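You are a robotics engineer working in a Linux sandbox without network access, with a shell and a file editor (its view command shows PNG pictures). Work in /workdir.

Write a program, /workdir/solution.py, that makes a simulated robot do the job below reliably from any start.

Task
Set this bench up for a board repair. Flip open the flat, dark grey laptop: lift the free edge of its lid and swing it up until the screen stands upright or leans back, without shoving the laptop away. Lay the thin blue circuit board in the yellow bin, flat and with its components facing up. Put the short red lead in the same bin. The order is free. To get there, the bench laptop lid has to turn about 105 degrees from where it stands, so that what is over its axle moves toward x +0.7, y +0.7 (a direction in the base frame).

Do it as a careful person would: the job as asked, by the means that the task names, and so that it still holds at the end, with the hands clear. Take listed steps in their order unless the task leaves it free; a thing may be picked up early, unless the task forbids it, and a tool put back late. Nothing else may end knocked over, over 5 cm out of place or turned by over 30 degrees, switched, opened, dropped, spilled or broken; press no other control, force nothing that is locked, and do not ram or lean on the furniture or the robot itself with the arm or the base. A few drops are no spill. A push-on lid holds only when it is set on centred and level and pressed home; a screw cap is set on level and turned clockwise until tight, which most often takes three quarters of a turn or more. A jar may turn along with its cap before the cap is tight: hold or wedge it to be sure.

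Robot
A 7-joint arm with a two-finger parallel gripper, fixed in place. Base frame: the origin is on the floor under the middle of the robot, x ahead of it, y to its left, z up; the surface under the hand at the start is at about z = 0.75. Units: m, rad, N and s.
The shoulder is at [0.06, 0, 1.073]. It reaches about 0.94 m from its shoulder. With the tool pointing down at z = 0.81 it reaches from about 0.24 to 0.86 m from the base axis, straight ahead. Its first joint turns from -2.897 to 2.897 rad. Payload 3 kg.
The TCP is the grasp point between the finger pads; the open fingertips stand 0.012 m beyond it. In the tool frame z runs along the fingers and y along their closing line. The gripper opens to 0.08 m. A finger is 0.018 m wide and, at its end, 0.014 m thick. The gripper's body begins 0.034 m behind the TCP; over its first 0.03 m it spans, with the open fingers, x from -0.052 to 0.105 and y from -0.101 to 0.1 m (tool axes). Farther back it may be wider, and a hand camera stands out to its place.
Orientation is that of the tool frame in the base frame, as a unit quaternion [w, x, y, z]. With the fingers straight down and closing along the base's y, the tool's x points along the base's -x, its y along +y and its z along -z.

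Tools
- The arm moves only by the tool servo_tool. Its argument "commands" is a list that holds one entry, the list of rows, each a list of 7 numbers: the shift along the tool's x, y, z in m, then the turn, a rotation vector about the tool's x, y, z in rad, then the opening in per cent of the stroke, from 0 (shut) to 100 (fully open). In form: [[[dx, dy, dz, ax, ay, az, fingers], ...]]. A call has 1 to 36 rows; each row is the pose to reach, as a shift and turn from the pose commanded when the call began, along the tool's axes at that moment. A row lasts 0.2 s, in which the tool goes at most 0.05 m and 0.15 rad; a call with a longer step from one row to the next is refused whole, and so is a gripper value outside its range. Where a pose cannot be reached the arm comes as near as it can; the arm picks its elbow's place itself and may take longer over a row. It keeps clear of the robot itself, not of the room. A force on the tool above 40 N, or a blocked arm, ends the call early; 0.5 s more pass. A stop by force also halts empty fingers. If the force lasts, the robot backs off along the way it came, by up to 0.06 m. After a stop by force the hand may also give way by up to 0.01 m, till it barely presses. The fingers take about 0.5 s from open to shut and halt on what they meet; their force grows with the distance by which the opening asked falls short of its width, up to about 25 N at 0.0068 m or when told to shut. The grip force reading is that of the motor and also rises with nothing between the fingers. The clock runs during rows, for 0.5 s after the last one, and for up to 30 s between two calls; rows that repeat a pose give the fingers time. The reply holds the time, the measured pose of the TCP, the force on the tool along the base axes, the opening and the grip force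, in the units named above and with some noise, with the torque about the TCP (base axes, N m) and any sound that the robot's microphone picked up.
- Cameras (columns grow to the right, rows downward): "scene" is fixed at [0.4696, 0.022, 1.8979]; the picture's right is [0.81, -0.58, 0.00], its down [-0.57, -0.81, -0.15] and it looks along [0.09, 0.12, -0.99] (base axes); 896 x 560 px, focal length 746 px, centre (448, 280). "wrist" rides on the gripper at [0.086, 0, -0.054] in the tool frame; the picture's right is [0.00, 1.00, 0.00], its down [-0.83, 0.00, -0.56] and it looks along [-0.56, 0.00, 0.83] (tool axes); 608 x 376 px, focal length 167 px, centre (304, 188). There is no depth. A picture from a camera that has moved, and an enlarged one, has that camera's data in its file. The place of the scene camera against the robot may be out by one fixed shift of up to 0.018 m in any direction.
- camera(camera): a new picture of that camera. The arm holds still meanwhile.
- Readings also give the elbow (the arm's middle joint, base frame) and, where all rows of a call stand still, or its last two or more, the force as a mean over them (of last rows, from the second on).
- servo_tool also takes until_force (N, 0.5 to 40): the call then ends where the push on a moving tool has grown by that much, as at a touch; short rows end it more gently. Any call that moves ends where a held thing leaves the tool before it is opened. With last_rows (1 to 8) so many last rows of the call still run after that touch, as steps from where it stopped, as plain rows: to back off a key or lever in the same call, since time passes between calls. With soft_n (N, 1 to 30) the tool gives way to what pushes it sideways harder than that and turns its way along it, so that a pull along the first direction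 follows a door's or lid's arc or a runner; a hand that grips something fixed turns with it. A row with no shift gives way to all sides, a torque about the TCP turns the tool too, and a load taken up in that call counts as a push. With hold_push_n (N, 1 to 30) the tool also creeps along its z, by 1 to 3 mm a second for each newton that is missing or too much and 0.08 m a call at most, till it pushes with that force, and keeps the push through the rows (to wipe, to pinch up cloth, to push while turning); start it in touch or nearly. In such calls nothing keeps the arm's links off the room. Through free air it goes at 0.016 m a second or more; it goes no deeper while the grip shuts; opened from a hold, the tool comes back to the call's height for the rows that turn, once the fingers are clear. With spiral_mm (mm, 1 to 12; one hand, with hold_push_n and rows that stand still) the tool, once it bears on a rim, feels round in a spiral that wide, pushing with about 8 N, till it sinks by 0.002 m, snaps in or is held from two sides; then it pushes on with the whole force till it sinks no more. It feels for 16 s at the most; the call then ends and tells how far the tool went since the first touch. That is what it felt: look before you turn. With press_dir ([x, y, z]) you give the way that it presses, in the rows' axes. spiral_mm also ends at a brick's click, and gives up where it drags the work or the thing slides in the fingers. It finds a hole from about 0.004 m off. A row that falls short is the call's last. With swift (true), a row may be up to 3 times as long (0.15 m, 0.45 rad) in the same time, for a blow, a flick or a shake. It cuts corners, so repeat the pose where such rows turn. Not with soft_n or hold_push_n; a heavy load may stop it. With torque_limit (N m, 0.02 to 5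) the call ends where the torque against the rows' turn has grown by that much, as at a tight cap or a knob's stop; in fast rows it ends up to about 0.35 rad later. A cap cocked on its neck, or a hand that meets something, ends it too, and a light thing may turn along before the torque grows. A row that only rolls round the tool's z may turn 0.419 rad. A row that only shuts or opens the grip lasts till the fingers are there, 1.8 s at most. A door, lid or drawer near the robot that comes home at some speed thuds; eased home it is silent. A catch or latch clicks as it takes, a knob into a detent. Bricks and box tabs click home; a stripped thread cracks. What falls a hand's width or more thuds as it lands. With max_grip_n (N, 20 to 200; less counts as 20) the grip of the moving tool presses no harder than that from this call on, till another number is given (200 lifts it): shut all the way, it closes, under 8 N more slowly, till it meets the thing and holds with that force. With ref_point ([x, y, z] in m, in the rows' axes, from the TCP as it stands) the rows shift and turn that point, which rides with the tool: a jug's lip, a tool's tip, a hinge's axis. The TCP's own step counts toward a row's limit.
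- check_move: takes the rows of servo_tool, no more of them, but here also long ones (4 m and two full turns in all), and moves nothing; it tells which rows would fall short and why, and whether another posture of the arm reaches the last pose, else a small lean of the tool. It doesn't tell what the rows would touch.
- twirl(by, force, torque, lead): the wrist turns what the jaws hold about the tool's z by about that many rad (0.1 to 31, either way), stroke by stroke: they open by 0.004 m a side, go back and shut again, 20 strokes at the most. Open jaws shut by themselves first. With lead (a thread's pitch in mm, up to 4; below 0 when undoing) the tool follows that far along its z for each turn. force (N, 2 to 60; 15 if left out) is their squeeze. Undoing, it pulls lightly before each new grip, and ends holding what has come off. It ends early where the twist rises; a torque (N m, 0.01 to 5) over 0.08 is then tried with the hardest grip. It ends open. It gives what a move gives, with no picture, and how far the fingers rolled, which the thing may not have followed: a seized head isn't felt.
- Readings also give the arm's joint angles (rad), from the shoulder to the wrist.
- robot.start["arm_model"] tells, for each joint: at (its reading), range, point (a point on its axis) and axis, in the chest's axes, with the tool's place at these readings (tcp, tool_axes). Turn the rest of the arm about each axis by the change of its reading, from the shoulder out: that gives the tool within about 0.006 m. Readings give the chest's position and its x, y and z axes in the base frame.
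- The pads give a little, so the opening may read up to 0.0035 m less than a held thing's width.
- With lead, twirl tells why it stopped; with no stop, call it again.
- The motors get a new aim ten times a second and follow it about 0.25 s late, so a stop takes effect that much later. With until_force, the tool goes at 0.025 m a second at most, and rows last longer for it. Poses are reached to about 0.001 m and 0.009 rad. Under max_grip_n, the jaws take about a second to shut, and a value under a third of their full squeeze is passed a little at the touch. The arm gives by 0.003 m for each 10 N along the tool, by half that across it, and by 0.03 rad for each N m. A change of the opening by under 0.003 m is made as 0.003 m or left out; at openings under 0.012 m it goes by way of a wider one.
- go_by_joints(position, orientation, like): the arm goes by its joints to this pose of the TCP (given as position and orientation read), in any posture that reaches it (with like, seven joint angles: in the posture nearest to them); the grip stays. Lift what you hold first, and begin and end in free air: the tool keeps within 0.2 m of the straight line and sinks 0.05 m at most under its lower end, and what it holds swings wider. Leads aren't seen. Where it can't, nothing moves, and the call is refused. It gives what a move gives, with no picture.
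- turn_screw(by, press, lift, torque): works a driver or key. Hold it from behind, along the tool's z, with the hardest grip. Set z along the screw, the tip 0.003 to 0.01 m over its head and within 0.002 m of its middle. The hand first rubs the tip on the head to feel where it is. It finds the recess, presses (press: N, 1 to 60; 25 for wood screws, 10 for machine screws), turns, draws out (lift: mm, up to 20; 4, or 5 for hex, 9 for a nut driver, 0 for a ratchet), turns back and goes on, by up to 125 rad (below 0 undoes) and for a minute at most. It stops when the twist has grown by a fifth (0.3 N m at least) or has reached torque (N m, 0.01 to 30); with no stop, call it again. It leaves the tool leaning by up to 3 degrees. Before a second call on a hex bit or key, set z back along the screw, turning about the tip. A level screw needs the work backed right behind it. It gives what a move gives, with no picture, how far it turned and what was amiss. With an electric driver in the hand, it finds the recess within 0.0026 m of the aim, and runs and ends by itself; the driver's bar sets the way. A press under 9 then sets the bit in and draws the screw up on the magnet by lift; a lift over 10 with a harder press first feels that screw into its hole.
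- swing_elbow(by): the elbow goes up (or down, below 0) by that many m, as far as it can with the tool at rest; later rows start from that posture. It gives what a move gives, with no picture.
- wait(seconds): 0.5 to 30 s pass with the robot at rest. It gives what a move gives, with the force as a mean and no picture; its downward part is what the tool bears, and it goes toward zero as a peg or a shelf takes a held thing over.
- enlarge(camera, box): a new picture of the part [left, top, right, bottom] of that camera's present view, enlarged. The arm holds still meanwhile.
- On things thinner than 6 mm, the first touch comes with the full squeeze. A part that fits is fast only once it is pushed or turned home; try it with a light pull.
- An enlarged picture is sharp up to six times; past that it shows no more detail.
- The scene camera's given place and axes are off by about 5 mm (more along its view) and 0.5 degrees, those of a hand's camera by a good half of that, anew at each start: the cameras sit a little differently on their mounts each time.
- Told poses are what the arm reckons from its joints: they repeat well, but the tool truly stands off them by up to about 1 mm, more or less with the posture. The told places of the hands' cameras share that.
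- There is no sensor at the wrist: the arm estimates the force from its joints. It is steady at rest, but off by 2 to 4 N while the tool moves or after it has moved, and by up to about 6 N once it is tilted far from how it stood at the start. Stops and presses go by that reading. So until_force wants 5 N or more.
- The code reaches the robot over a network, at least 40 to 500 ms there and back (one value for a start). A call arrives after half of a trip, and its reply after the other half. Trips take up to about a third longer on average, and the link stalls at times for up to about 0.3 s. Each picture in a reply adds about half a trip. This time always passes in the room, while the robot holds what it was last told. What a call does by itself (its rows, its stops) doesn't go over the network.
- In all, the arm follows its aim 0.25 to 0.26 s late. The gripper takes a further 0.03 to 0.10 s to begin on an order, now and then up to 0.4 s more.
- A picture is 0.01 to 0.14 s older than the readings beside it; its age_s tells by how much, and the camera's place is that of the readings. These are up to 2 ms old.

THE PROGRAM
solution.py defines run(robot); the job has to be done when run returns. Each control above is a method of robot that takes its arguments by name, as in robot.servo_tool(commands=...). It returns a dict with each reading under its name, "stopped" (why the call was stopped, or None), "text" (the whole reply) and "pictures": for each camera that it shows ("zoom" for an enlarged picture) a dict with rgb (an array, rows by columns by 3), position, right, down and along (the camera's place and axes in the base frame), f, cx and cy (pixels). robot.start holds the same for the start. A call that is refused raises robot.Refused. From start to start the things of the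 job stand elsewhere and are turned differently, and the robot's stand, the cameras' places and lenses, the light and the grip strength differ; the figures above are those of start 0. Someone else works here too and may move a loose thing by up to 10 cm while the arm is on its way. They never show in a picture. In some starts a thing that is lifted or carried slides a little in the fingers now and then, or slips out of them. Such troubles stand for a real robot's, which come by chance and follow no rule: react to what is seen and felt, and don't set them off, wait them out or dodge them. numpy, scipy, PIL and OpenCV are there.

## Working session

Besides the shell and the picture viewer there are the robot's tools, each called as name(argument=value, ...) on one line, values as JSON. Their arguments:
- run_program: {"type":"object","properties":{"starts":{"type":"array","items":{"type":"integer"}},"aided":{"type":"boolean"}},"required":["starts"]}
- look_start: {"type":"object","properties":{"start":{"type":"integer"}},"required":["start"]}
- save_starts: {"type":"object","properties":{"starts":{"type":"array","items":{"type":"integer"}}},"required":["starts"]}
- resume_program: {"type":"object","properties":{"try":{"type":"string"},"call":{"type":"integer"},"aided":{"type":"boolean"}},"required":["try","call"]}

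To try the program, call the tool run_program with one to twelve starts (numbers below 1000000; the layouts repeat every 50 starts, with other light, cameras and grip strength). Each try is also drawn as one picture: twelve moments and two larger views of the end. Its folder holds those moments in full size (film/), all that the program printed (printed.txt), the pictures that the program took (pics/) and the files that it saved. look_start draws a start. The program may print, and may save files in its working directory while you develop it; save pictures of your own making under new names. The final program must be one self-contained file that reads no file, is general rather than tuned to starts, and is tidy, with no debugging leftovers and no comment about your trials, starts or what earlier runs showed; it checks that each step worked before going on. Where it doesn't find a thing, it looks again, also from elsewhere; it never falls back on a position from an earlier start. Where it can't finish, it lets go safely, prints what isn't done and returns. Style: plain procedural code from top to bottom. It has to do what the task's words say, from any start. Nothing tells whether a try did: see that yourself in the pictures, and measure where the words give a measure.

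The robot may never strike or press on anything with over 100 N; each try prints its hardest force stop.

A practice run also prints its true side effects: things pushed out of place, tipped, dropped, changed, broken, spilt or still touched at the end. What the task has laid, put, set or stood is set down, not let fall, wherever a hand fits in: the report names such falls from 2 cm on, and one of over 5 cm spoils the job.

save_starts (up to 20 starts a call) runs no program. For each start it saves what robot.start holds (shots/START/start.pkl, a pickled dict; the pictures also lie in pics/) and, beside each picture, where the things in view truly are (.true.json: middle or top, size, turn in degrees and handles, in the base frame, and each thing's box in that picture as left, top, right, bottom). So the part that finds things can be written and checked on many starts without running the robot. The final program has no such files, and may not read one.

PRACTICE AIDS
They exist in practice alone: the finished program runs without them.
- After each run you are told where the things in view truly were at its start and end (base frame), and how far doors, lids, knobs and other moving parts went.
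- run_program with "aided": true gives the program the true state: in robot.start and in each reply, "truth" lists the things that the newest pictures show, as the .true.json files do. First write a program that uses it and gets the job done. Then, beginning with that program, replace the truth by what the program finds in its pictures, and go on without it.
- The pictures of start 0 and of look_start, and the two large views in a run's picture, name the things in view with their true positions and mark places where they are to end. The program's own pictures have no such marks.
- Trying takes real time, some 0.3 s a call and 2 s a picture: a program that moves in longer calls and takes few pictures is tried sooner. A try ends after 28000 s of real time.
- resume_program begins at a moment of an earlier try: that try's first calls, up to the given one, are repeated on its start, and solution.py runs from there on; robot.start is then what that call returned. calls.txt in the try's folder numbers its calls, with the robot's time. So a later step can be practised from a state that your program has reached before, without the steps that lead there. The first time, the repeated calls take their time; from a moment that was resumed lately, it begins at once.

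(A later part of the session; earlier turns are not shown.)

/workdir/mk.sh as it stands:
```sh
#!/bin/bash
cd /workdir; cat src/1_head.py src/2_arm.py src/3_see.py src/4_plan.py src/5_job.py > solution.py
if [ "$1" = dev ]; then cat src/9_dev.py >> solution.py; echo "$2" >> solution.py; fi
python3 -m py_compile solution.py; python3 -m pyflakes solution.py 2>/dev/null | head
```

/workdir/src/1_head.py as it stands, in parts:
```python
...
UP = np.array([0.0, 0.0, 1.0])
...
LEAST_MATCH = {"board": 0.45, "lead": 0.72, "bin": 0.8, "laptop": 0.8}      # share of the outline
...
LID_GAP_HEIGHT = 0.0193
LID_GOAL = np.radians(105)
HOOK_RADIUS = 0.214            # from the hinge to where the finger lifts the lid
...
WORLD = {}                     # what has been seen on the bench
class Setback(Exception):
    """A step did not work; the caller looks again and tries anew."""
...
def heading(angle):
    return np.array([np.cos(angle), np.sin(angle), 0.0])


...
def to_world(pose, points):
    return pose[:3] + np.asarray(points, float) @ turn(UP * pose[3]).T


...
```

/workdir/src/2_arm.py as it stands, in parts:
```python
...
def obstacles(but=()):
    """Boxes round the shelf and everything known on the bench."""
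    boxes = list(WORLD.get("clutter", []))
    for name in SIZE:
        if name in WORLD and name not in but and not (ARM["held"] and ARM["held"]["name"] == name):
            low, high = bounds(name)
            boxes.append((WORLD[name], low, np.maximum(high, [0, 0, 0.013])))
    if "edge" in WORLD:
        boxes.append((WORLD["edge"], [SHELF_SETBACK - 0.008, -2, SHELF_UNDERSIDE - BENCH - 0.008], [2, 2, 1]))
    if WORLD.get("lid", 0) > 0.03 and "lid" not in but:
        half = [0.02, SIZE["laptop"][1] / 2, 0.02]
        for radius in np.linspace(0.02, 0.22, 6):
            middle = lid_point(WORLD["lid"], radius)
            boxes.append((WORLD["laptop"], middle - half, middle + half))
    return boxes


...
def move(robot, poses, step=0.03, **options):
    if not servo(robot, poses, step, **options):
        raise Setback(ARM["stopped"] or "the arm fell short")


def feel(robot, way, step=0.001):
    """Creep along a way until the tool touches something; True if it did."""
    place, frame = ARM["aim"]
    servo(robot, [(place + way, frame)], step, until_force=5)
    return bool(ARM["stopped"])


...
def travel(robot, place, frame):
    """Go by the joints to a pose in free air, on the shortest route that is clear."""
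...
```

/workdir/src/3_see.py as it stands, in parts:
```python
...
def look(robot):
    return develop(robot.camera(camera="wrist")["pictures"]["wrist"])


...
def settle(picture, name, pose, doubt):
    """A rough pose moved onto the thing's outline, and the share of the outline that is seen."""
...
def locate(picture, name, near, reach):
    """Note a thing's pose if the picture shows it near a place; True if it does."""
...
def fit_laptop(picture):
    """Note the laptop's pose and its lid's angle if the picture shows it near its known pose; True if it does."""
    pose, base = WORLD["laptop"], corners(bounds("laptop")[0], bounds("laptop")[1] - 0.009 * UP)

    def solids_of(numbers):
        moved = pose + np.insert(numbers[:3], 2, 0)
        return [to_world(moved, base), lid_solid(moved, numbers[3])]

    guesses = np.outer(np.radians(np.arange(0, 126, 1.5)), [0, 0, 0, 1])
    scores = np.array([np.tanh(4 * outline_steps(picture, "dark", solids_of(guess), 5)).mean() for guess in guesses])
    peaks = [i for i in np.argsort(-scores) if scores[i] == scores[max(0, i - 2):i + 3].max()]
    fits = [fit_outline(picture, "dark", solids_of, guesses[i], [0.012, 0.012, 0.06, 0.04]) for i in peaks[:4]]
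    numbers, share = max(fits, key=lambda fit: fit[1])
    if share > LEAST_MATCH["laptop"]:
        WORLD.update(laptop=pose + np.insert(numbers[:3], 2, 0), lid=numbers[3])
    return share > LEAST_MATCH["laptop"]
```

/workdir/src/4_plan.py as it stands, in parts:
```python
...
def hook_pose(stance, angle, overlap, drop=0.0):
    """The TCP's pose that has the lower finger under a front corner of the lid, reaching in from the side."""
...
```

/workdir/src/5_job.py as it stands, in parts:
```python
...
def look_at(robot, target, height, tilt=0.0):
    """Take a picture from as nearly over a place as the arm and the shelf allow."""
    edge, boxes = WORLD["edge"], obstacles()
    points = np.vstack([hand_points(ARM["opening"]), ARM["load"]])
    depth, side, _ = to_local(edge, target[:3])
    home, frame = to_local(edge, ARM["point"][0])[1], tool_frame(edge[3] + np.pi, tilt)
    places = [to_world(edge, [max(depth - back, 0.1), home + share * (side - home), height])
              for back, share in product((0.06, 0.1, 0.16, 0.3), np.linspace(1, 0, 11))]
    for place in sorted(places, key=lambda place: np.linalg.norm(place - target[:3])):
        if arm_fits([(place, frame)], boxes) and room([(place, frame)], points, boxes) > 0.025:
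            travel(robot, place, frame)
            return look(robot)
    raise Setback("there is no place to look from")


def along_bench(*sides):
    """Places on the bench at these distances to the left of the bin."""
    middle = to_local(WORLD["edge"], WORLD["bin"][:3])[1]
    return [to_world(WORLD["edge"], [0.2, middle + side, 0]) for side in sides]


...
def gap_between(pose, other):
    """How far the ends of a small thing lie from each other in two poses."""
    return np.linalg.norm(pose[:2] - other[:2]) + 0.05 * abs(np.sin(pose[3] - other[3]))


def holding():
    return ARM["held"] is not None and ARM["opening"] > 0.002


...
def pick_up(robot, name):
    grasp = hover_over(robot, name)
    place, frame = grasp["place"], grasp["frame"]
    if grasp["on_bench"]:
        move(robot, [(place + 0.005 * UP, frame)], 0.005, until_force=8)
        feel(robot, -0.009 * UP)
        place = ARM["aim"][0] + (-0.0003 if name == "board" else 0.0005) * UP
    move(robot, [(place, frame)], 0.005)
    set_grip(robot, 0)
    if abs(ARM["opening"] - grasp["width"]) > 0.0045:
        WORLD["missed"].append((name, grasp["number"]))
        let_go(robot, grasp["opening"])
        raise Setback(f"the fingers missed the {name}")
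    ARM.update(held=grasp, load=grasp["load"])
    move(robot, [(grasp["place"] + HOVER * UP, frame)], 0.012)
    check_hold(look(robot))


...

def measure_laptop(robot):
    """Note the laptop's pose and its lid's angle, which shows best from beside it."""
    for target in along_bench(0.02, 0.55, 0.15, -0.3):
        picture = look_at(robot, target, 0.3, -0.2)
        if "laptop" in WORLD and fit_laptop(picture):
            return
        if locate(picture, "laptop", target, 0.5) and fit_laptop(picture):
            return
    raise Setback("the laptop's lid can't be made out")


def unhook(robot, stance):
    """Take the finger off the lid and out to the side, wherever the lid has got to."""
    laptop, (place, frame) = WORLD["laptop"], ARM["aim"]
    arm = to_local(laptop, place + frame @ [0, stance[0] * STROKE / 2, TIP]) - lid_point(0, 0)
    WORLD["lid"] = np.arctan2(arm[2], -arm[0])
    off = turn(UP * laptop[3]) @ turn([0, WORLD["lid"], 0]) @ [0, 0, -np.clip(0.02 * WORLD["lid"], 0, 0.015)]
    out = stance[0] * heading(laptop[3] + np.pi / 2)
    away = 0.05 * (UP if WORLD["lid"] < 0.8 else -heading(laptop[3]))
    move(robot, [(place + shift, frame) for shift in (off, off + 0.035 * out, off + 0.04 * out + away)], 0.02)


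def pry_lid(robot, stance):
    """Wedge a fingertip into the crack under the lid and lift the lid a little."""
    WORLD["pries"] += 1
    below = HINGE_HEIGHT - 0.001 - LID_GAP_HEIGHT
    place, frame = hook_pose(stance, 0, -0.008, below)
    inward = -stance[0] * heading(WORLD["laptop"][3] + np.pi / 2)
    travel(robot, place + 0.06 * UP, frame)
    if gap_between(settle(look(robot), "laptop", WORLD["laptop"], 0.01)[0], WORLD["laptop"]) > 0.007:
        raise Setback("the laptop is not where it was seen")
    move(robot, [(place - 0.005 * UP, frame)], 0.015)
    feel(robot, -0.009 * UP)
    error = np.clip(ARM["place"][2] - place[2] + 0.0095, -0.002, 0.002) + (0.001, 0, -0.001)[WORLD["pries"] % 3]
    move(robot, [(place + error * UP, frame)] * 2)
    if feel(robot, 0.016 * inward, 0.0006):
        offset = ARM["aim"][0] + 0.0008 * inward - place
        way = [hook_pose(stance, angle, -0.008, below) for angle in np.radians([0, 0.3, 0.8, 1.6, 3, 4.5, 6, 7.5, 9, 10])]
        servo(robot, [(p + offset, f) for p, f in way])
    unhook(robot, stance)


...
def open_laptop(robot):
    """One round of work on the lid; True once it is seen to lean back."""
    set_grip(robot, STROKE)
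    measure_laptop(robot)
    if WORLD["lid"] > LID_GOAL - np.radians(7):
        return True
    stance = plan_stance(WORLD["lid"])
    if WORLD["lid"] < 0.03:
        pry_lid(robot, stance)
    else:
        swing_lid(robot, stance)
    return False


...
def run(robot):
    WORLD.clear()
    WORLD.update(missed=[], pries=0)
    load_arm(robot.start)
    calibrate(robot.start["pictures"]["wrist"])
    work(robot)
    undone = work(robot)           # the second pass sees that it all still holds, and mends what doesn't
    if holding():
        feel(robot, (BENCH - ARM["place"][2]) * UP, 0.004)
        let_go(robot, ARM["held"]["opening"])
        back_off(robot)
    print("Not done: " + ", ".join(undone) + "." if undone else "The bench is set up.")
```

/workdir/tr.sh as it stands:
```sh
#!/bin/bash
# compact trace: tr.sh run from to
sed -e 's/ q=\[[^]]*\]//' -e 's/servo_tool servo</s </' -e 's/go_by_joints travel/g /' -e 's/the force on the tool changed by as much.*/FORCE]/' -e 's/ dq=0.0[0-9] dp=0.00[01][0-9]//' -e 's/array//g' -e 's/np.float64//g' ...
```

```bash
cd /workdir && python3 - <<'EOF'
a=open('src/5_job.py').read()
a=a.replace('''    places = [to_world(edge, [max(depth - back, 0.1), home + share * (side - home), height])''','''    places = [to_world(edge, [max(depth - back, 0.1 if holding() else 0), home + share * (side - home), height])''')
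old=a[a.index('def measure_laptop'):a.index('def unhook')]
a=a.replace(old,'''def measure_laptop(robot):
    """Note the laptop's pose and its lid's angle, which shows best from in front of a corner."""
    for target in along_bench(0.3, 0.6, -0.3):
        if "laptop" not in WORLD:
            locate(look_at(robot, target, 0.3), "laptop", target, 0.4)
    if "laptop" not in WORLD:
        raise Setback("the laptop is not in sight")
    for side in (-0.22, 0.22, -0.1):
        picture = look_at(robot, to_world(WORLD["laptop"], [-0.055, side, 0]), 0.3, -0.15)
        if fit_laptop(picture) or locate(picture, "laptop", WORLD["laptop"], 0.15) and fit_laptop(picture):
            return
    raise Setback("the laptop's lid can't be made out")


''')
old=a[a.index('    place, frame = hook_pose(stance, 0, -0.008, below)'):a.index('    feel(robot, -0.009 * UP)\n    error')]
a=a.replace(old,'''    place, frame = hook_pose(stance, 0, -0.008, below)
    travel(robot, place + 0.06 * UP, frame)
    pose, share = settle(look(robot), "laptop", WORLD["laptop"], 0.01)
    if share < 0.6 or gap_between(pose, WORLD["laptop"]) > 0.02:
        raise Setback("the laptop is not where it was seen")
    WORLD["laptop"] = pose
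    (place, frame), inward = hook_pose(stance, 0, -0.008, below), -stance[0] * heading(pose[3] + np.pi / 2)
    move(robot, [(place + 0.04 * UP, frame), (place - 0.005 * UP, frame)], 0.015)
''')
a=a.replace('WORLD.update(missed=[], pries=0)','WORLD.update(missed=[], pries=0, lid=0.0)')
open('src/5_job.py','w').write(a)
a=open('src/3_see.py').read()
a=a.replace('''    numbers, share = max(fits, key=lambda fit: fit[1])
    if share > LEAST_MATCH["laptop"]:
        WORLD.update''','''    numbers, share = max(fits, key=lambda fit: fit[1] + 0.04 * (abs(fit[0][3] - WORLD["lid"]) < 0.1))
    if share > LEAST_MATCH["laptop"]:
        WORLD.update''')
open('src/3_see.py','w').write(a)
a=open('src/2_arm.py').read()
a=a.replace('WORLD.get("lid", 0) > 0.03','WORLD["lid"] > LID_SHUT')
open('src/2_arm.py','w').write(a)
a=open('src/5_job.py').read()
a=a.replace('WORLD["lid"] < 0.03','WORLD["lid"] < LID_SHUT')
open('src/5_job.py','w').write(a)
a=open('src/1_head.py').read()
a=a.replace('LID_GOAL =','LID_SHUT = np.radians(2.5)\nLID_GOAL =')
open('src/1_head.py','w').write(a)
EOF
./mk.sh dev
```

```text
(no output)
```

run_program(starts=[0,1,2,3,4,5,6,7], aided=true)

```text
start 0: the program ran to its end; ended at 175 s after 95 calls; force stops 0; side effects: red spliced lead was let fall 2 cm into its place; picture: runs/011_start0/film.png
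truly, at the start (base frame, m): bench laptop lid middle [0.362, 0.373, 0.774], turned to -0.0 degrees (shut 0.0, open 125.0); motor driver board middle [0.498, 0.096, 0.756], turned 65.0 degrees; yellow parts bin 901 top [0.68, 0.281, 0.754], turned -37.0 degrees; red spliced lead middle [0.938, -0.014, 0.755], turned -139.0 degrees; bench laptop middle [0.362, 0.373, 0.759], turned -45.0 degrees; yellow parts bin middle [0.68, 0.281, 0.81], turned -37.0 degrees
truly, at the end (base frame, m): bench laptop lid middle [0.465, 0.476, 0.883], turned to 104.8 degrees (shut 0.0, open 125.0); motor driver board middle [0.677, 0.276, 0.76], turned 143.0 degrees; yellow parts bin 901 top [0.68, 0.281, 0.754], turned -37.0 degrees; red spliced lead middle [0.638, 0.22, 0.759], turned -38.0 degrees; bench laptop middle [0.362, 0.373, 0.759], turned -45.0 degrees; yellow parts bin middle [0.68, 0.281, 0.81], turned -37.0 degrees
truly, parts that move: bench laptop lid turns from 0 (shut) to 125 (open) degrees: -0 at the start, -0 to 104.8 on the way, 104.8 at the end
The bench is set up.

start 1: the program ran to its end; ended at 173 s after 98 calls; force stops 0; side effects: none; picture: runs/011_start1/film.png
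truly, at the start (base frame, m): bench laptop lid middle [0.38, 0.356, 0.774], turned to -0.0 degrees (shut 0.0, open 125.0); motor driver board middle [0.758, -0.041, 0.756], turned 38.0 degrees; yellow parts bin 901 top [0.698, 0.264, 0.754], turned -37.0 degrees; red spliced lead middle [0.87, -0.234, 0.755], turned 103.0 degrees; bench laptop middle [0.38, 0.356, 0.759], turned -45.0 degrees; yellow parts bin middle [0.698, 0.264, 0.81], turned -37.0 degrees
truly, at the end (base frame, m): bench laptop lid middle [0.484, 0.459, 0.882], turned to 105.6 degrees (shut 0.0, open 125.0); motor driver board middle [0.696, 0.259, 0.76], turned 144.0 degrees; yellow parts bin 901 top [0.698, 0.264, 0.754], turned -37.0 degrees; red spliced lead middle [0.659, 0.209, 0.759], turned 143.0 degrees; bench laptop middle [0.379, 0.356, 0.759], turned -45.0 degrees; yellow parts bin middle [0.698, 0.264, 0.81], turned -37.0 degrees
truly, parts that move: bench laptop lid turns from 0 (shut) to 125 (open) degrees: -0 at the start, -0 to 105.6 on the way, 105.6 at the end
The bench is set up.

start 2: the program ran to its end; ended at 625 s after 343 calls; force stops 0; side effects: none; picture: runs/011_start2/film.png
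truly, at the start (base frame, m): bench laptop lid middle [0.624, 0.04, 0.774], turned to -0.0 degrees (shut 0.0, open 125.0); motor driver board middle [0.45, -0.375, 0.756], turned -6.0 degrees; yellow parts bin 901 top [0.784, -0.25, 0.754], turned -82.0 degrees; red spliced lead middle [0.75, -0.522, 0.755], turned -107.0 degrees
truly, at the end (base frame, m): bench laptop lid middle [0.768, 0.042, 0.883], turned to 104.1 degrees (shut 0.0, open 125.0); motor driver board middle [0.749, -0.256, 0.76], turned 97.0 degrees; yellow parts bin 901 top [0.784, -0.25, 0.754], turned -82.0 degrees; red spliced lead middle [0.717, -0.258, 0.766], turned -82.0 degrees; bench laptop middle [0.623, 0.043, 0.759], turned -90.0 degrees; yellow parts bin middle [0.784, -0.25, 0.81], turned -82.0 degrees
truly, parts that move: bench laptop lid turns from 0 (shut) to 125 (open) degrees: -0 at the start, -0 to 104.1 on the way, 104.1 at the end
Setback: the board is not in sight
Setback: the board is not in sight
Setback: the board is not in sight
Setback: the board is not in sight
Setback: the board is not in sight
Setback: the board is not in sight
Setback: the board is not in sight
Setback: the board is not in sight
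Setback: the board is not in sight
Setback: the board is not in sight
Setback: the board is not in sight
Setback: the board is not in sight
Setback: the board is not in sight
Setback: the board is not in sight
Setback: the board is not in sight
Setback: the board is not in sight
Setback: the board is not in sight
Setback: the board is not in sight
Setback: the board is not in sight
Not done: lay the board in the bin.

start 3: the program ran to its end; ended at 251 s after 154 calls; force stops 0; side effects: none; picture: runs/011_start3/film.png
truly, at the start (base frame, m): bench laptop lid middle [0.402, 0.458, 0.774], turned to -0.0 degrees (shut 0.0, open 125.0); motor driver board middle [0.604, 0.066, 0.756], turned 122.0 degrees; yellow parts bin 901 top [0.72, 0.366, 0.754], turned -37.0 degrees; red spliced lead middle [0.918, 0.259, 0.755], turned 22.0 degrees
truly, at the end (base frame, m): bench laptop lid middle [0.505, 0.562, 0.882], turned to 106.2 degrees (shut 0.0, open 125.0); motor driver board middle [0.713, 0.353, 0.76], turned 144.0 degrees; yellow parts bin 901 top [0.72, 0.366, 0.754], turned -37.0 degrees; red spliced lead middle [0.681, 0.314, 0.759], turned 143.0 degrees; bench laptop middle [0.399, 0.458, 0.759], turned -46.0 degrees; yellow parts bin middle [0.72, 0.366, 0.81], turned -37.0 degrees
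truly, parts that move: bench laptop lid turns from 0 (shut) to 125 (open) degrees: -0 at the start, -0 to 106.2 on the way, 106.2 at the end
Setback: the lead is not where it was seen
Setback: the lead is not where it was seen
The bench is set up.

start 4: the program ran to its end; ended at 296 s after 188 calls; force stops 0; side effects: none; picture: runs/011_start4/film.png
truly, at the start (base frame, m): bench laptop lid middle [0.054, 0.62, 0.774], turned to -0.0 degrees (shut 0.0, open 125.0); motor driver board middle [0.353, 0.532, 0.756], turned -138.0 degrees; yellow parts bin 901 top [0.344, 0.78, 0.754], turned 8.0 degrees; red spliced lead middle [0.547, 0.668, 0.755], turned 29.0 degrees
truly, at the end (base frame, m): bench laptop lid middle [0.054, 0.766, 0.883], turned to 104.9 degrees (shut 0.0, open 125.0); motor driver board middle [0.352, 0.745, 0.76], turned 6.0 degrees; yellow parts bin 901 top [0.344, 0.78, 0.754], turned 8.0 degrees; red spliced lead middle [0.352, 0.717, 0.761], turned -170.0 degrees; bench laptop middle [0.054, 0.619, 0.759], turned 0.0 degrees; yellow parts bin middle [0.344, 0.78, 0.81], turned 8.0 degrees
truly, parts that move: bench laptop lid turns from 0 (shut) to 125 (open) degrees: -0 at the start, -0 to 104.9 on the way, 104.9 at the end
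Setback: the held thing left the tool; the commanded pose is now the measured one
Setback: stopped in row 5: the held thing left the tool; the commanded pose is now the measured one
Setback: the board is not in sight
Setback: the board is not in sight
Setback: the board is not in sight
Setback: the board is not in sight
The bench is set up.

start 5: the program ran to its end; ended at 126 s after 76 calls; force stops 0; side effects: none; picture: runs/011_start5/film.png
truly, at the start (base frame, m): bench laptop lid middle [0.363, 0.443, 0.774], turned to -0.0 degrees (shut 0.0, open 125.0); motor driver board middle [0.549, 0.111, 0.756], turned -93.0 degrees; yellow parts bin 901 top [0.682, 0.351, 0.754], turned -37.0 degrees; red spliced lead middle [0.781, 0.094, 0.755], turned 166.0 degrees
truly, at the end (base frame, m): bench laptop lid middle [0.466, 0.546, 0.882], turned to 106.0 degrees (shut 0.0, open 125.0); motor driver board middle [0.678, 0.344, 0.76], turned -38.0 degrees; yellow parts bin 901 top [0.682, 0.351, 0.754], turned -37.0 degrees; red spliced lead middle [0.645, 0.293, 0.759], turned -37.0 degrees; bench laptop middle [0.36, 0.442, 0.759], turned -46.0 degrees; yellow parts bin middle [0.682, 0.351, 0.81], turned -37.0 degrees
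truly, parts that move: bench laptop lid turns from 0 (shut) to 125 (open) degrees: -0 at the start, -0 to 106 on the way, 106 at the end
The bench is set up.

start 6: the program ran to its end; ended at 300 s after 181 calls; force stops 0; side effects: none; picture: runs/011_start6/film.png
truly, at the start (base frame, m): bench laptop lid middle [0.439, 0.367, 0.774], turned to -0.0 degrees (shut 0.0, open 125.0); motor driver board middle [0.573, 0.165, 0.756], turned -125.0 degrees; yellow parts bin 901 top [0.757, 0.275, 0.754], turned -37.0 degrees; red spliced lead middle [0.897, 0.102, 0.755], turned 122.0 degrees; bench laptop middle [0.439, 0.367, 0.759], turned -45.0 degrees
truly, at the end (base frame, m): bench laptop lid middle [0.543, 0.47, 0.883], turned to 105.2 degrees (shut 0.0, open 125.0); motor driver board middle [0.757, 0.267, 0.76], turned 141.0 degrees; yellow parts bin 901 top [0.757, 0.275, 0.754], turned -37.0 degrees; red spliced lead middle [0.722, 0.218, 0.759], turned -37.0 degrees; bench laptop middle [0.438, 0.367, 0.759], turned -45.0 degrees; yellow parts bin middle [0.757, 0.275, 0.81], turned -37.0 degrees
truly, parts that move: bench laptop lid turns from 0 (shut) to 125 (open) degrees: -0 at the start, -0 to 105.2 on the way, 105.2 at the end
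Setback: the held thing left the tool; the commanded pose is now the measured one
Setback: stopped in row 6: the held thing left the tool; the commanded pose is now the measured one
Setback: the board is not where it was seen
Setback: stopped in row 5: the held thing left the tool; the commanded pose is now the measured one
Setback: the held thing left the tool; the commanded pose is now the measured one
Setback: the board slipped out
The bench is set up.

start 7: the program ran to its end; ended at 132 s after 76 calls; force stops 0; side effects: none; picture: runs/011_start7/film.png
truly, at the start (base frame, m): bench laptop lid middle [0.3, 0.427, 0.774], turned to -0.0 degrees (shut 0.0, open 125.0); motor driver board middle [0.58, 0.048, 0.756], turned -108.0 degrees; yellow parts bin 901 top [0.618, 0.335, 0.754], turned -37.0 degrees; red spliced lead middle [0.725, -0.004, 0.755], turned -9.0 degrees
truly, at the end (base frame, m): bench laptop lid middle [0.403, 0.531, 0.882], turned to 105.9 degrees (shut 0.0, open 125.0); motor driver board middle [0.615, 0.328, 0.76], turned -36.0 degrees; yellow parts bin 901 top [0.618, 0.335, 0.754], turned -37.0 degrees; red spliced lead middle [0.579, 0.279, 0.759], turned 143.0 degrees; bench laptop middle [0.297, 0.427, 0.759], turned -46.0 degrees; yellow parts bin middle [0.618, 0.335, 0.81], turned -37.0 degrees
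truly, parts that move: bench laptop lid turns from 0 (shut) to 125 (open) degrees: -0 at the start, -0 to 105.9 on the way, 105.9 at the end
The bench is set up.
```

```bash
cd /workdir; ./tr.sh 011_start6 4 125 | grep -v "camera look" | grep -v "locate bin" | sed -e 's/; the commanded pose.*//' | cut -c1-200
```

```text
4 g <look_at<find<stow t=8.6 p=[0.5318, 0.1223, 0.9702] F=[0.7, -0.5, -0.2] op=0.0799
   # locate board True err -0.6 0.6 0.3 share 0.80 z=0.22 (0.3s)
   # plan_grasp board {'place': ([0.5556, 0.1389, 0.7626]), 'opening': 0.08, 'fit': np.True_} [-0.0397 -0.0574 -0.9976] (0.3s)
6 g <hover_over<pick_up<stow t=11.9 p=[0.5557, 0.139, 0.8328] F=[-0.5, 0.5, 1.1] op=0.0799
   # locate board True err -0.7 0.3 0.4 share 0.86 z=0.08 (0.2s)
8 s <move<hover_over<pick_up t=13.6 p=[0.5557, 0.1392, 0.7826] F=[-1.0, 1.3, 0.2] op=0.0799
   # settle board err -0.6 0.1 0.3 share 0.88 gap 0.4
10 s <move<pick_up<stow t=15.3 p=[0.5558, 0.1395, 0.7677] F=[-0.4, 0.3, 1.9] op=0.0799
11 s <feel<pick_up<stow t=17.8 p=[0.5559, 0.1385, 0.7625] F=[1.4, -0.1, 1.8] op=0.0799 [stopped: stopped in row 9: FORCE]
12 s <move<pick_up<stow t=18.6 p=[0.5558, 0.1386, 0.7624] F=[1.4, 0.0, 1.8] op=0.0799
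13 s <set_grip<pick_up<stow t=20.1 p=[0.5558, 0.1383, 0.7626] F=[0.9, 1.7, 1.0] op=0.0686
14 s <move<pick_up<stow t=22.0 p=[0.5548, 0.1388, 0.8327] F=[0.1, 0.8, -2.1] op=0.0686
   # check_hold moved 0.0002 fit (([0.0002, 0.0004]), (0.8512396694214877)) load centre [-0.033  -0.      0.0095] true [-0.0322 -0.0001  0.0036] tilt 0 (0.0s)
   # plan_set_down [-0.008  -0.0297  0.0357] [ 0.     -0.2419 -0.9703] (1.4s)
16 g <lay_in_bin<stow t=25.0 p=[0.5537, 0.1393, 0.9629] F=[-0.9, -0.8, -1.0] op=0.0686
17 g <lay_in_bin<stow t=27.4 p=[0.6554, 0.1092, 0.8888] F=[1.0, -0.7, -0.9] op=0.0 dq=0.20 dp=0.0176 [stopped: the held thing left the tool
   # SETBACK the held thing left the tool
18 s <set_grip<let_go<stow t=29.1 p=[0.6552, 0.1097, 0.8892] F=[0.2, 0.3, 0.9] op=0.0799
19 g <look_at<find<stow t=31.5 p=[0.6129, 0.0673, 0.9698] F=[1.5, 0.2, -1.5] op=0.0799
   # locate board True err 0.2 0.1 0.1 share 0.80 z=0.22 (0.2s)
   # plan_grasp board {'place': ([0.6416, 0.1638, 0.7692]), 'opening': (0.036), 'fit': False} [ 0.1848  0.3801 -0.9063] (0.7s)
21 s <set_grip<hover_over<pick_up t=35.0 p=[0.6129, 0.0672, 0.9697] F=[1.4, 0.6, -1.7] op=0.0356
22 g <hover_over<pick_up<stow t=37.3 p=[0.6415, 0.164, 0.839] F=[0.5, -1.3, 2.0] op=0.0356
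   # locate board True err -0.3 -0.3 -0.0 share 0.88 z=0.09 (0.2s)
24 s <move<hover_over<pick_up t=38.9 p=[0.6411, 0.1637, 0.7885] F=[0.8, -2.0, 1.5] op=0.0356
   # settle board err -0.4 -0.4 0.0 share 0.86 gap 0.9
26 s <move<pick_up<stow t=40.9 p=[0.6419, 0.1639, 0.7697] F=[1.7, -1.3, 0.8] op=0.0356
27 s <set_grip<pick_up<stow t=42.5 p=[0.6418, 0.1638, 0.7697] F=[1.6, -1.3, 0.7] op=0.0228
28 s <move<pick_up<stow t=44.1 p=[0.641, 0.1638, 0.8291] F=[0.0, -1.8, -2.8] op=0.0 [stopped: stopped in row 6: the held thing left the tool
   # SETBACK stopped in row 6: the held thing left the tool
29 s <back_off<back_off t=44.9 p=[0.6406, 0.1636, 0.8397] F=[1.3, -0.5, -1.6] op=0.0
30 s <set_grip<let_go<stow t=46.6 p=[0.6408, 0.1639, 0.8398] F=[1.4, -0.6, -1.7] op=0.0799
31 g <look_at<find<stow t=49.0 p=[0.5988, 0.1216, 0.9703] F=[0.0, 0.4, -2.0] op=0.0799
   # locate board True err 0.2 0.6 -0.3 share 0.75 z=0.22 (0.3s)
   # plan_grasp board {'place': ([0.6447, 0.1718, 0.7692]), 'opening': (0.036), 'fit': False} [ 0.3061  0.6772 -0.6691] (0.8s)
33 s <set_grip<hover_over<pick_up t=52.8 p=[0.5989, 0.1216, 0.97] F=[0.0, 0.3, -2.1] op=0.0363
34 g <hover_over<pick_up<stow t=55.8 p=[0.6442, 0.1716, 0.8988] F=[0.6, 0.1, -0.2] op=0.0363
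35 g <hover_over<pick_up<stow t=56.8 p=[0.6451, 0.1717, 0.8388] F=[1.0, -1.3, 0.9] op=0.0363
   # locate board True err -0.9 -0.1 0.1 share 0.58 z=0.09 (0.2s)
37 s <move<hover_over<pick_up t=58.6 p=[0.645, 0.1718, 0.7893] F=[-0.8, -2.5, 0.0] op=0.0363
   # settle board err -0.7 -0.2 -0.4 share 0.39 gap 1.3
   # SETBACK the board is not where it was seen
39 s <back_off<back_off t=60.3 p=[0.6443, 0.1717, 0.8396] F=[-0.1, -1.3, -0.3] op=0.0363
40 s <set_grip<let_go<stow t=61.8 p=[0.6444, 0.1718, 0.8395] F=[-0.2, -1.2, -0.4] op=0.0795
41 g <look_at<find<stow t=63.0 p=[0.6444, 0.1714, 0.9] F=[1.6, -1.6, -0.7] op=0.0795
42 g <look_at<find<stow t=65.9 p=[0.6176, 0.0906, 0.9698] F=[0.5, 1.4, -1.0] op=0.0795
   # locate board True err -0.0 0.6 -0.3 share 0.79 z=0.22 (0.3s)
   # plan_grasp board {'place': ([0.6445, 0.1718, 0.7692]), 'opening': (0.036), 'fit': False} [ 0.1736  0.3853 -0.9063] (0.9s)
44 s <set_grip<hover_over<pick_up t=69.9 p=[0.6178, 0.0907, 0.9698] F=[0.4, 1.5, 0.1] op=0.036
45 g <hover_over<pick_up<stow t=72.2 p=[0.6442, 0.1719, 0.8388] F=[0.4, -1.8, -0.1] op=0.036
   # locate board True err -0.7 0.3 -0.4 share 0.88 z=0.09 (0.2s)
47 s <move<hover_over<pick_up t=74.0 p=[0.6446, 0.1715, 0.7893] F=[0.2, -0.9, 0.3] op=0.036
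   # settle board err -0.7 0.2 -0.5 share 0.80 gap 1.0
49 s <move<pick_up<stow t=76.0 p=[0.6444, 0.1715, 0.769] F=[1.3, -0.5, 0.8] op=0.036
50 s <set_grip<pick_up<stow t=77.4 p=[0.6444, 0.1714, 0.7691] F=[1.2, -0.6, 0.9] op=0.0228
51 s <move<pick_up<stow t=79.2 p=[0.644, 0.1718, 0.8398] F=[2.1, -1.4, -1.3] op=0.0228
   # check_hold moved 0.0000 fit None load centre [ 0.0331 -0.031   0.0048] true [ 0.0315 -0.0305 -0.0004] tilt 0 (0.0s)
53 g <lay_on_bench<stow t=80.6 p=[0.6116, 0.1035, 0.8393] F=[0.2, 2.3, 0.1] op=0.0228
54 s <move<lay_on_bench<stow t=82.4 p=[0.6114, 0.1027, 0.7738] F=[-0.7, -1.2, 0.8] op=0.0228
55 s <feel<lay_on_bench<stow t=84.5 p=[0.6118, 0.1025, 0.7692] F=[1.0, 0.8, 3.2] op=0.0228
56 s <set_grip<let_go<lay_on_bench t=85.9 p=[0.6118, 0.1025, 0.7681] F=[-1.4, -0.8, 1.4] op=0.0356
57 s <move<lay_on_bench<stow t=87.5 p=[0.6113, 0.1028, 0.8382] F=[1.0, -0.4, -1.6] op=0.0356
58 s <set_grip<let_go<stow t=89.0 p=[0.6113, 0.1025, 0.839] F=[0.6, -2.1, -1.3] op=0.0799
59 g <look_at<find<stow t=91.4 p=[0.5862, 0.0212, 0.9701] F=[0.9, 2.1, 0.1] op=0.0799
   # locate board True err -0.1 0.5 -0.1 share 0.79 z=0.22 (0.3s)
   # plan_grasp board {'place': ([0.5989, 0.0776, 0.7626]), 'opening': 0.08, 'fit': np.True_} [-0.0637  0.0285 -0.9976] (0.0s)
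61 g <hover_over<pick_up<stow t=95.5 p=[0.5986, 0.0779, 0.8326] F=[0.2, -1.6, 0.2] op=0.0799
   # locate board True err -0.4 -0.0 -0.3 share 0.83 z=0.08 (0.2s)
63 s <move<hover_over<pick_up t=97.2 p=[0.5987, 0.078, 0.7829] F=[1.7, 0.4, 0.9] op=0.0799
   # settle board err -0.1 0.1 -0.2 share 0.84 gap 0.5
65 s <move<pick_up<stow t=99.0 p=[0.5986, 0.0779, 0.7673] F=[-0.2, 0.5, 0.8] op=0.0799
66 s <feel<pick_up<stow t=101.2 p=[0.599, 0.0776, 0.7623] F=[0.2, 0.8, 2.4] op=0.0799 [stopped: stopped in row 8: FORCE]
67 s <move<pick_up<stow t=102.1 p=[0.599, 0.0776, 0.7623] F=[0.4, -0.4, 2.1] op=0.0799
68 s <set_grip<pick_up<stow t=103.5 p=[0.599, 0.0776, 0.7623] F=[0.6, -0.4, 1.8] op=0.0686
69 s <move<pick_up<stow t=105.2 p=[0.5986, 0.0777, 0.8124] F=[0.9, -0.4, -0.7] op=0.0 [stopped: stopped in row 5: the held thing left the tool
   # SETBACK stopped in row 5: the held thing left the tool
70 s <back_off<back_off t=106.2 p=[0.5986, 0.0777, 0.8401] F=[1.1, 1.0, -1.9] op=0.0
71 s <set_grip<let_go<stow t=107.9 p=[0.5988, 0.0778, 0.8402] F=[1.1, 1.0, -1.7] op=0.0799
72 g <look_at<find<stow t=110.4 p=[0.5563, 0.0352, 0.9704] F=[0.3, 0.2, -0.6] op=0.0799
   # locate board True err 0.3 0.3 -0.1 share 0.79 z=0.22 (0.3s)
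   # plan_grasp board {'place': ([0.5984, 0.0787, 0.7626]), 'opening': 0.08, 'fit': np.True_} [-0.0632  0.0296 -0.9976] (0.0s)
74 g <hover_over<pick_up<stow t=114.7 p=[0.5984, 0.0786, 0.8324] F=[-0.4, 0.6, -0.2] op=0.0799
   # locate board True err -0.7 -0.4 -0.1 share 0.82 z=0.08 (0.2s)
76 s <move<hover_over<pick_up t=116.4 p=[0.5989, 0.0787, 0.7828] F=[0.0, 0.2, -0.6] op=0.0799
   # settle board err -0.4 -0.3 0.1 share 0.84 gap 1.0
78 s <move<pick_up<stow t=118.3 p=[0.5983, 0.0787, 0.7676] F=[-0.2, 1.9, -0.8] op=0.0799
79 s <feel<pick_up<stow t=120.8 p=[0.5984, 0.0785, 0.7624] F=[-0.5, 0.7, 1.5] op=0.0799 [stopped: stopped in row 9: FORCE]
80 s <move<pick_up<stow t=121.7 p=[0.5985, 0.0785, 0.7624] F=[-0.3, 0.7, 0.8] op=0.0799
81 s <set_grip<pick_up<stow t=123.7 p=[0.5984, 0.0785, 0.7624] F=[-0.4, 0.7, 1.1] op=0.0686
82 s <move<pick_up<stow t=125.5 p=[0.598, 0.0784, 0.8325] F=[0.3, 0.5, -3.1] op=0.0686
   # check_hold moved 0.0012 fit (([-0.0011,  0.0009]), (0.8429752066115702)) load centre [-0.0316 -0.      0.0096] true [-0.0314 -0.0003  0.0044] tilt 0 (0.0s)
   # plan_set_down [-0.008  -0.0283  0.0355] [ 0.     -0.2419 -0.9703] (1.5s)
84 g <lay_in_bin<stow t=129.8 p=[0.6254, 0.0902, 0.8827] F=[0.3, 1.4, 1.0] op=0.0188 dq=1.87 dp=0.1321 [stopped: the held thing left the tool
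   # SETBACK the held thing left the tool
   # plan_set_down [-0.008  -0.0283  0.0355] [ 0.     -0.2419 -0.9703] (1.5s)
85 g <lay_in_bin<stow t=134.6 p=[0.671, 0.1064, 0.9357] F=[0.3, 0.4, -0.6] op=0.0
86 g <lay_in_bin<stow t=135.7 p=[0.6718, 0.1074, 0.8756] F=[0.3, 1.0, 1.0] op=0.0
   # SETBACK the board slipped out
88 s <set_grip<let_go<stow t=137.6 p=[0.6716, 0.107, 0.8755] F=[0.8, 0.4, 1.2] op=0.0799
89 g <look_at<find<stow t=140.3 p=[0.6296, 0.0651, 0.9699] F=[-0.2, 1.8, -0.8] op=0.0799
   # locate board True err 0.8 0.3 -0.2 share 0.78 z=0.22 (0.3s)
   # plan_grasp board {'place': ([0.6485, 0.0589, 0.7626]), 'opening': 0.08, 'fit': np.True_} [-0.0341 -0.0609 -0.9976] (0.0s)
91 g <hover_over<pick_up<stow t=143.2 p=[0.6484, 0.0594, 0.8327] F=[-0.2, 1.2, 0.4] op=0.0799
   # locate board True err 0.7 0.5 -0.1 share 0.82 z=0.08 (0.2s)
93 s <move<hover_over<pick_up t=144.9 p=[0.6491, 0.0587, 0.7829] F=[-0.2, -0.1, -0.7] op=0.0799
   # settle board err 0.6 0.9 0.2 share 0.83 gap 1.0
95 s <move<pick_up<stow t=146.7 p=[0.6486, 0.0587, 0.7677] F=[1.0, 0.8, 1.4] op=0.0799
96 s <feel<pick_up<stow t=149.2 p=[0.6484, 0.0589, 0.7622] F=[-0.5, 0.2, 2.5] op=0.0799 [stopped: stopped in row 9: FORCE]
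97 s <move<pick_up<stow t=150.0 p=[0.6484, 0.059, 0.7622] F=[-0.4, 0.4, 1.7] op=0.0799
98 s <set_grip<pick_up<stow t=151.4 p=[0.6483, 0.059, 0.7622] F=[-0.4, 0.5, 1.9] op=0.0686
99 s <move<pick_up<stow t=153.3 p=[0.6479, 0.0589, 0.8325] F=[0.5, -0.6, -1.9] op=0.0686
   # check_hold moved 0.0005 fit (([0.0002, 0.0054]), (0.8264462809917356)) load centre [-0.0329  0.      0.0097] true [-0.0314  0.0001  0.0043] tilt 0 (0.0s)
   # plan_set_down [-0.008  -0.0296  0.0361] [ 0.     -0.2419 -0.9703] (1.5s)
101 g <lay_in_bin<stow t=157.5 p=[0.6646, 0.1086, 0.8765] F=[0.2, -0.3, -0.1] op=0.0686
   # check_hold moved 0.0018 fit (([ 0.0007, -0.0156]), (0.8347107438016529)) load centre [-0.0334  0.      0.009 ] true [-0.0318  0.0005  0.0039] tilt 10 (0.0s)
   # settle bin err 2.0 0.5 0.0 share 0.38 gap 5.7
103 s <move<lay_in_bin<stow t=160.5 p=[0.779, 0.2496, 0.8563] F=[0.4, 0.7, -0.7] op=0.0686
104 s <lay_in_bin<stow t=163.9 p=[0.7792, 0.2497, 0.7862] F=[0.8, 0.9, 1.7] op=0.0686
105 s <set_grip<let_go<lay_in_bin t=165.2 p=[0.7792, 0.2496, 0.7862] F=[0.8, 0.9, 2.1] op=0.0789
106 s <move<lay_in_bin<stow t=166.8 p=[0.7785, 0.2501, 0.8559] F=[0.9, -0.3, -1.5] op=0.0789
107 s <move<lay_in_bin<stow t=168.9 p=[0.6638, 0.1086, 0.8761] F=[0.6, 0.2, -0.9] op=0.0789
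108 s <set_grip<let_go<stow t=170.2 p=[0.6642, 0.109, 0.8763] F=[0.7, 1.0, 0.0] op=0.0789
109 g <look_at<find<stow t=171.3 p=[0.6653, 0.1087, 0.9382] F=[1.0, 1.2, -0.8] op=0.0789
110 g <look_at<find<stow t=174.2 p=[0.7187, 0.2332, 0.9705] F=[0.4, -1.1, -0.1] op=0.0789
   # locate board True err 1.2 2.3 -5.7 share 0.64 z=0.22 (0.2s)
112 g <look_at<find<stow t=177.2 p=[0.8192, 0.0953, 0.9698] F=[-0.6, 1.0, -0.3] op=0.0789
   # locate lead True err 0.2 -0.9 -0.1 share 0.92 z=0.22 (0.3s)
   # plan_grasp lead {'place': ([0.8765, 0.1366, 0.7638]), 'opening': (0.047710362804064724), 'fit': False} [ 0.2316 -0.0699 -0.9703] (0.5s)
114 s <set_grip<hover_over<pick_up t=180.5 p=[0.8195, 0.0956, 0.9702] F=[-0.6, 1.0, -0.2] op=0.0479
115 g <hover_over<pick_up<stow t=184.0 p=[0.8767, 0.1361, 0.8336] F=[1.5, -0.7, -0.1] op=0.0479
   # locate lead True err 1.2 -0.2 0.2 share 0.88 z=0.08 (0.2s)
117 s <move<hover_over<pick_up t=185.8 p=[0.8769, 0.1364, 0.7845] F=[1.5, -0.2, 0.7] op=0.0479
   # settle lead err 0.5 -0.4 0.3 share 0.85 gap 0.9
119 s <move<pick_up<stow t=187.5 p=[0.8767, 0.1362, 0.769] F=[0.9, 0.3, 0.2] op=0.0479
120 s <feel<pick_up<stow t=190.1 p=[0.8766, 0.1363, 0.7634] F=[1.6, 2.0, 1.5] op=0.0479 [stopped: stopped in row 10: FORCE]
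121 s <move<pick_up<stow t=191.0 p=[0.8767, 0.1362, 0.7634] F=[1.9, 1.9, 1.4] op=0.0479
122 s <set_grip<pick_up<stow t=192.8 p=[0.8769, 0.1368, 0.7633] F=[0.0, -0.5, 0.5] op=0.0056
123 s <move<pick_up<stow t=194.7 p=[0.8759, 0.1372, 0.8329] F=[1.1, -0.8, -1.1] op=0.0056
   # check_hold moved 0.0000 fit None load centre [0.0367 0.     0.0182] true [0.0351 0.0001 0.0157] tilt 10 (0.0s)
125 g <lay_on_bench<stow t=197.4 p=[0.7349, -0.0037, 0.8539] F=[1.2, 0.9, -1.0] op=0.0056
```

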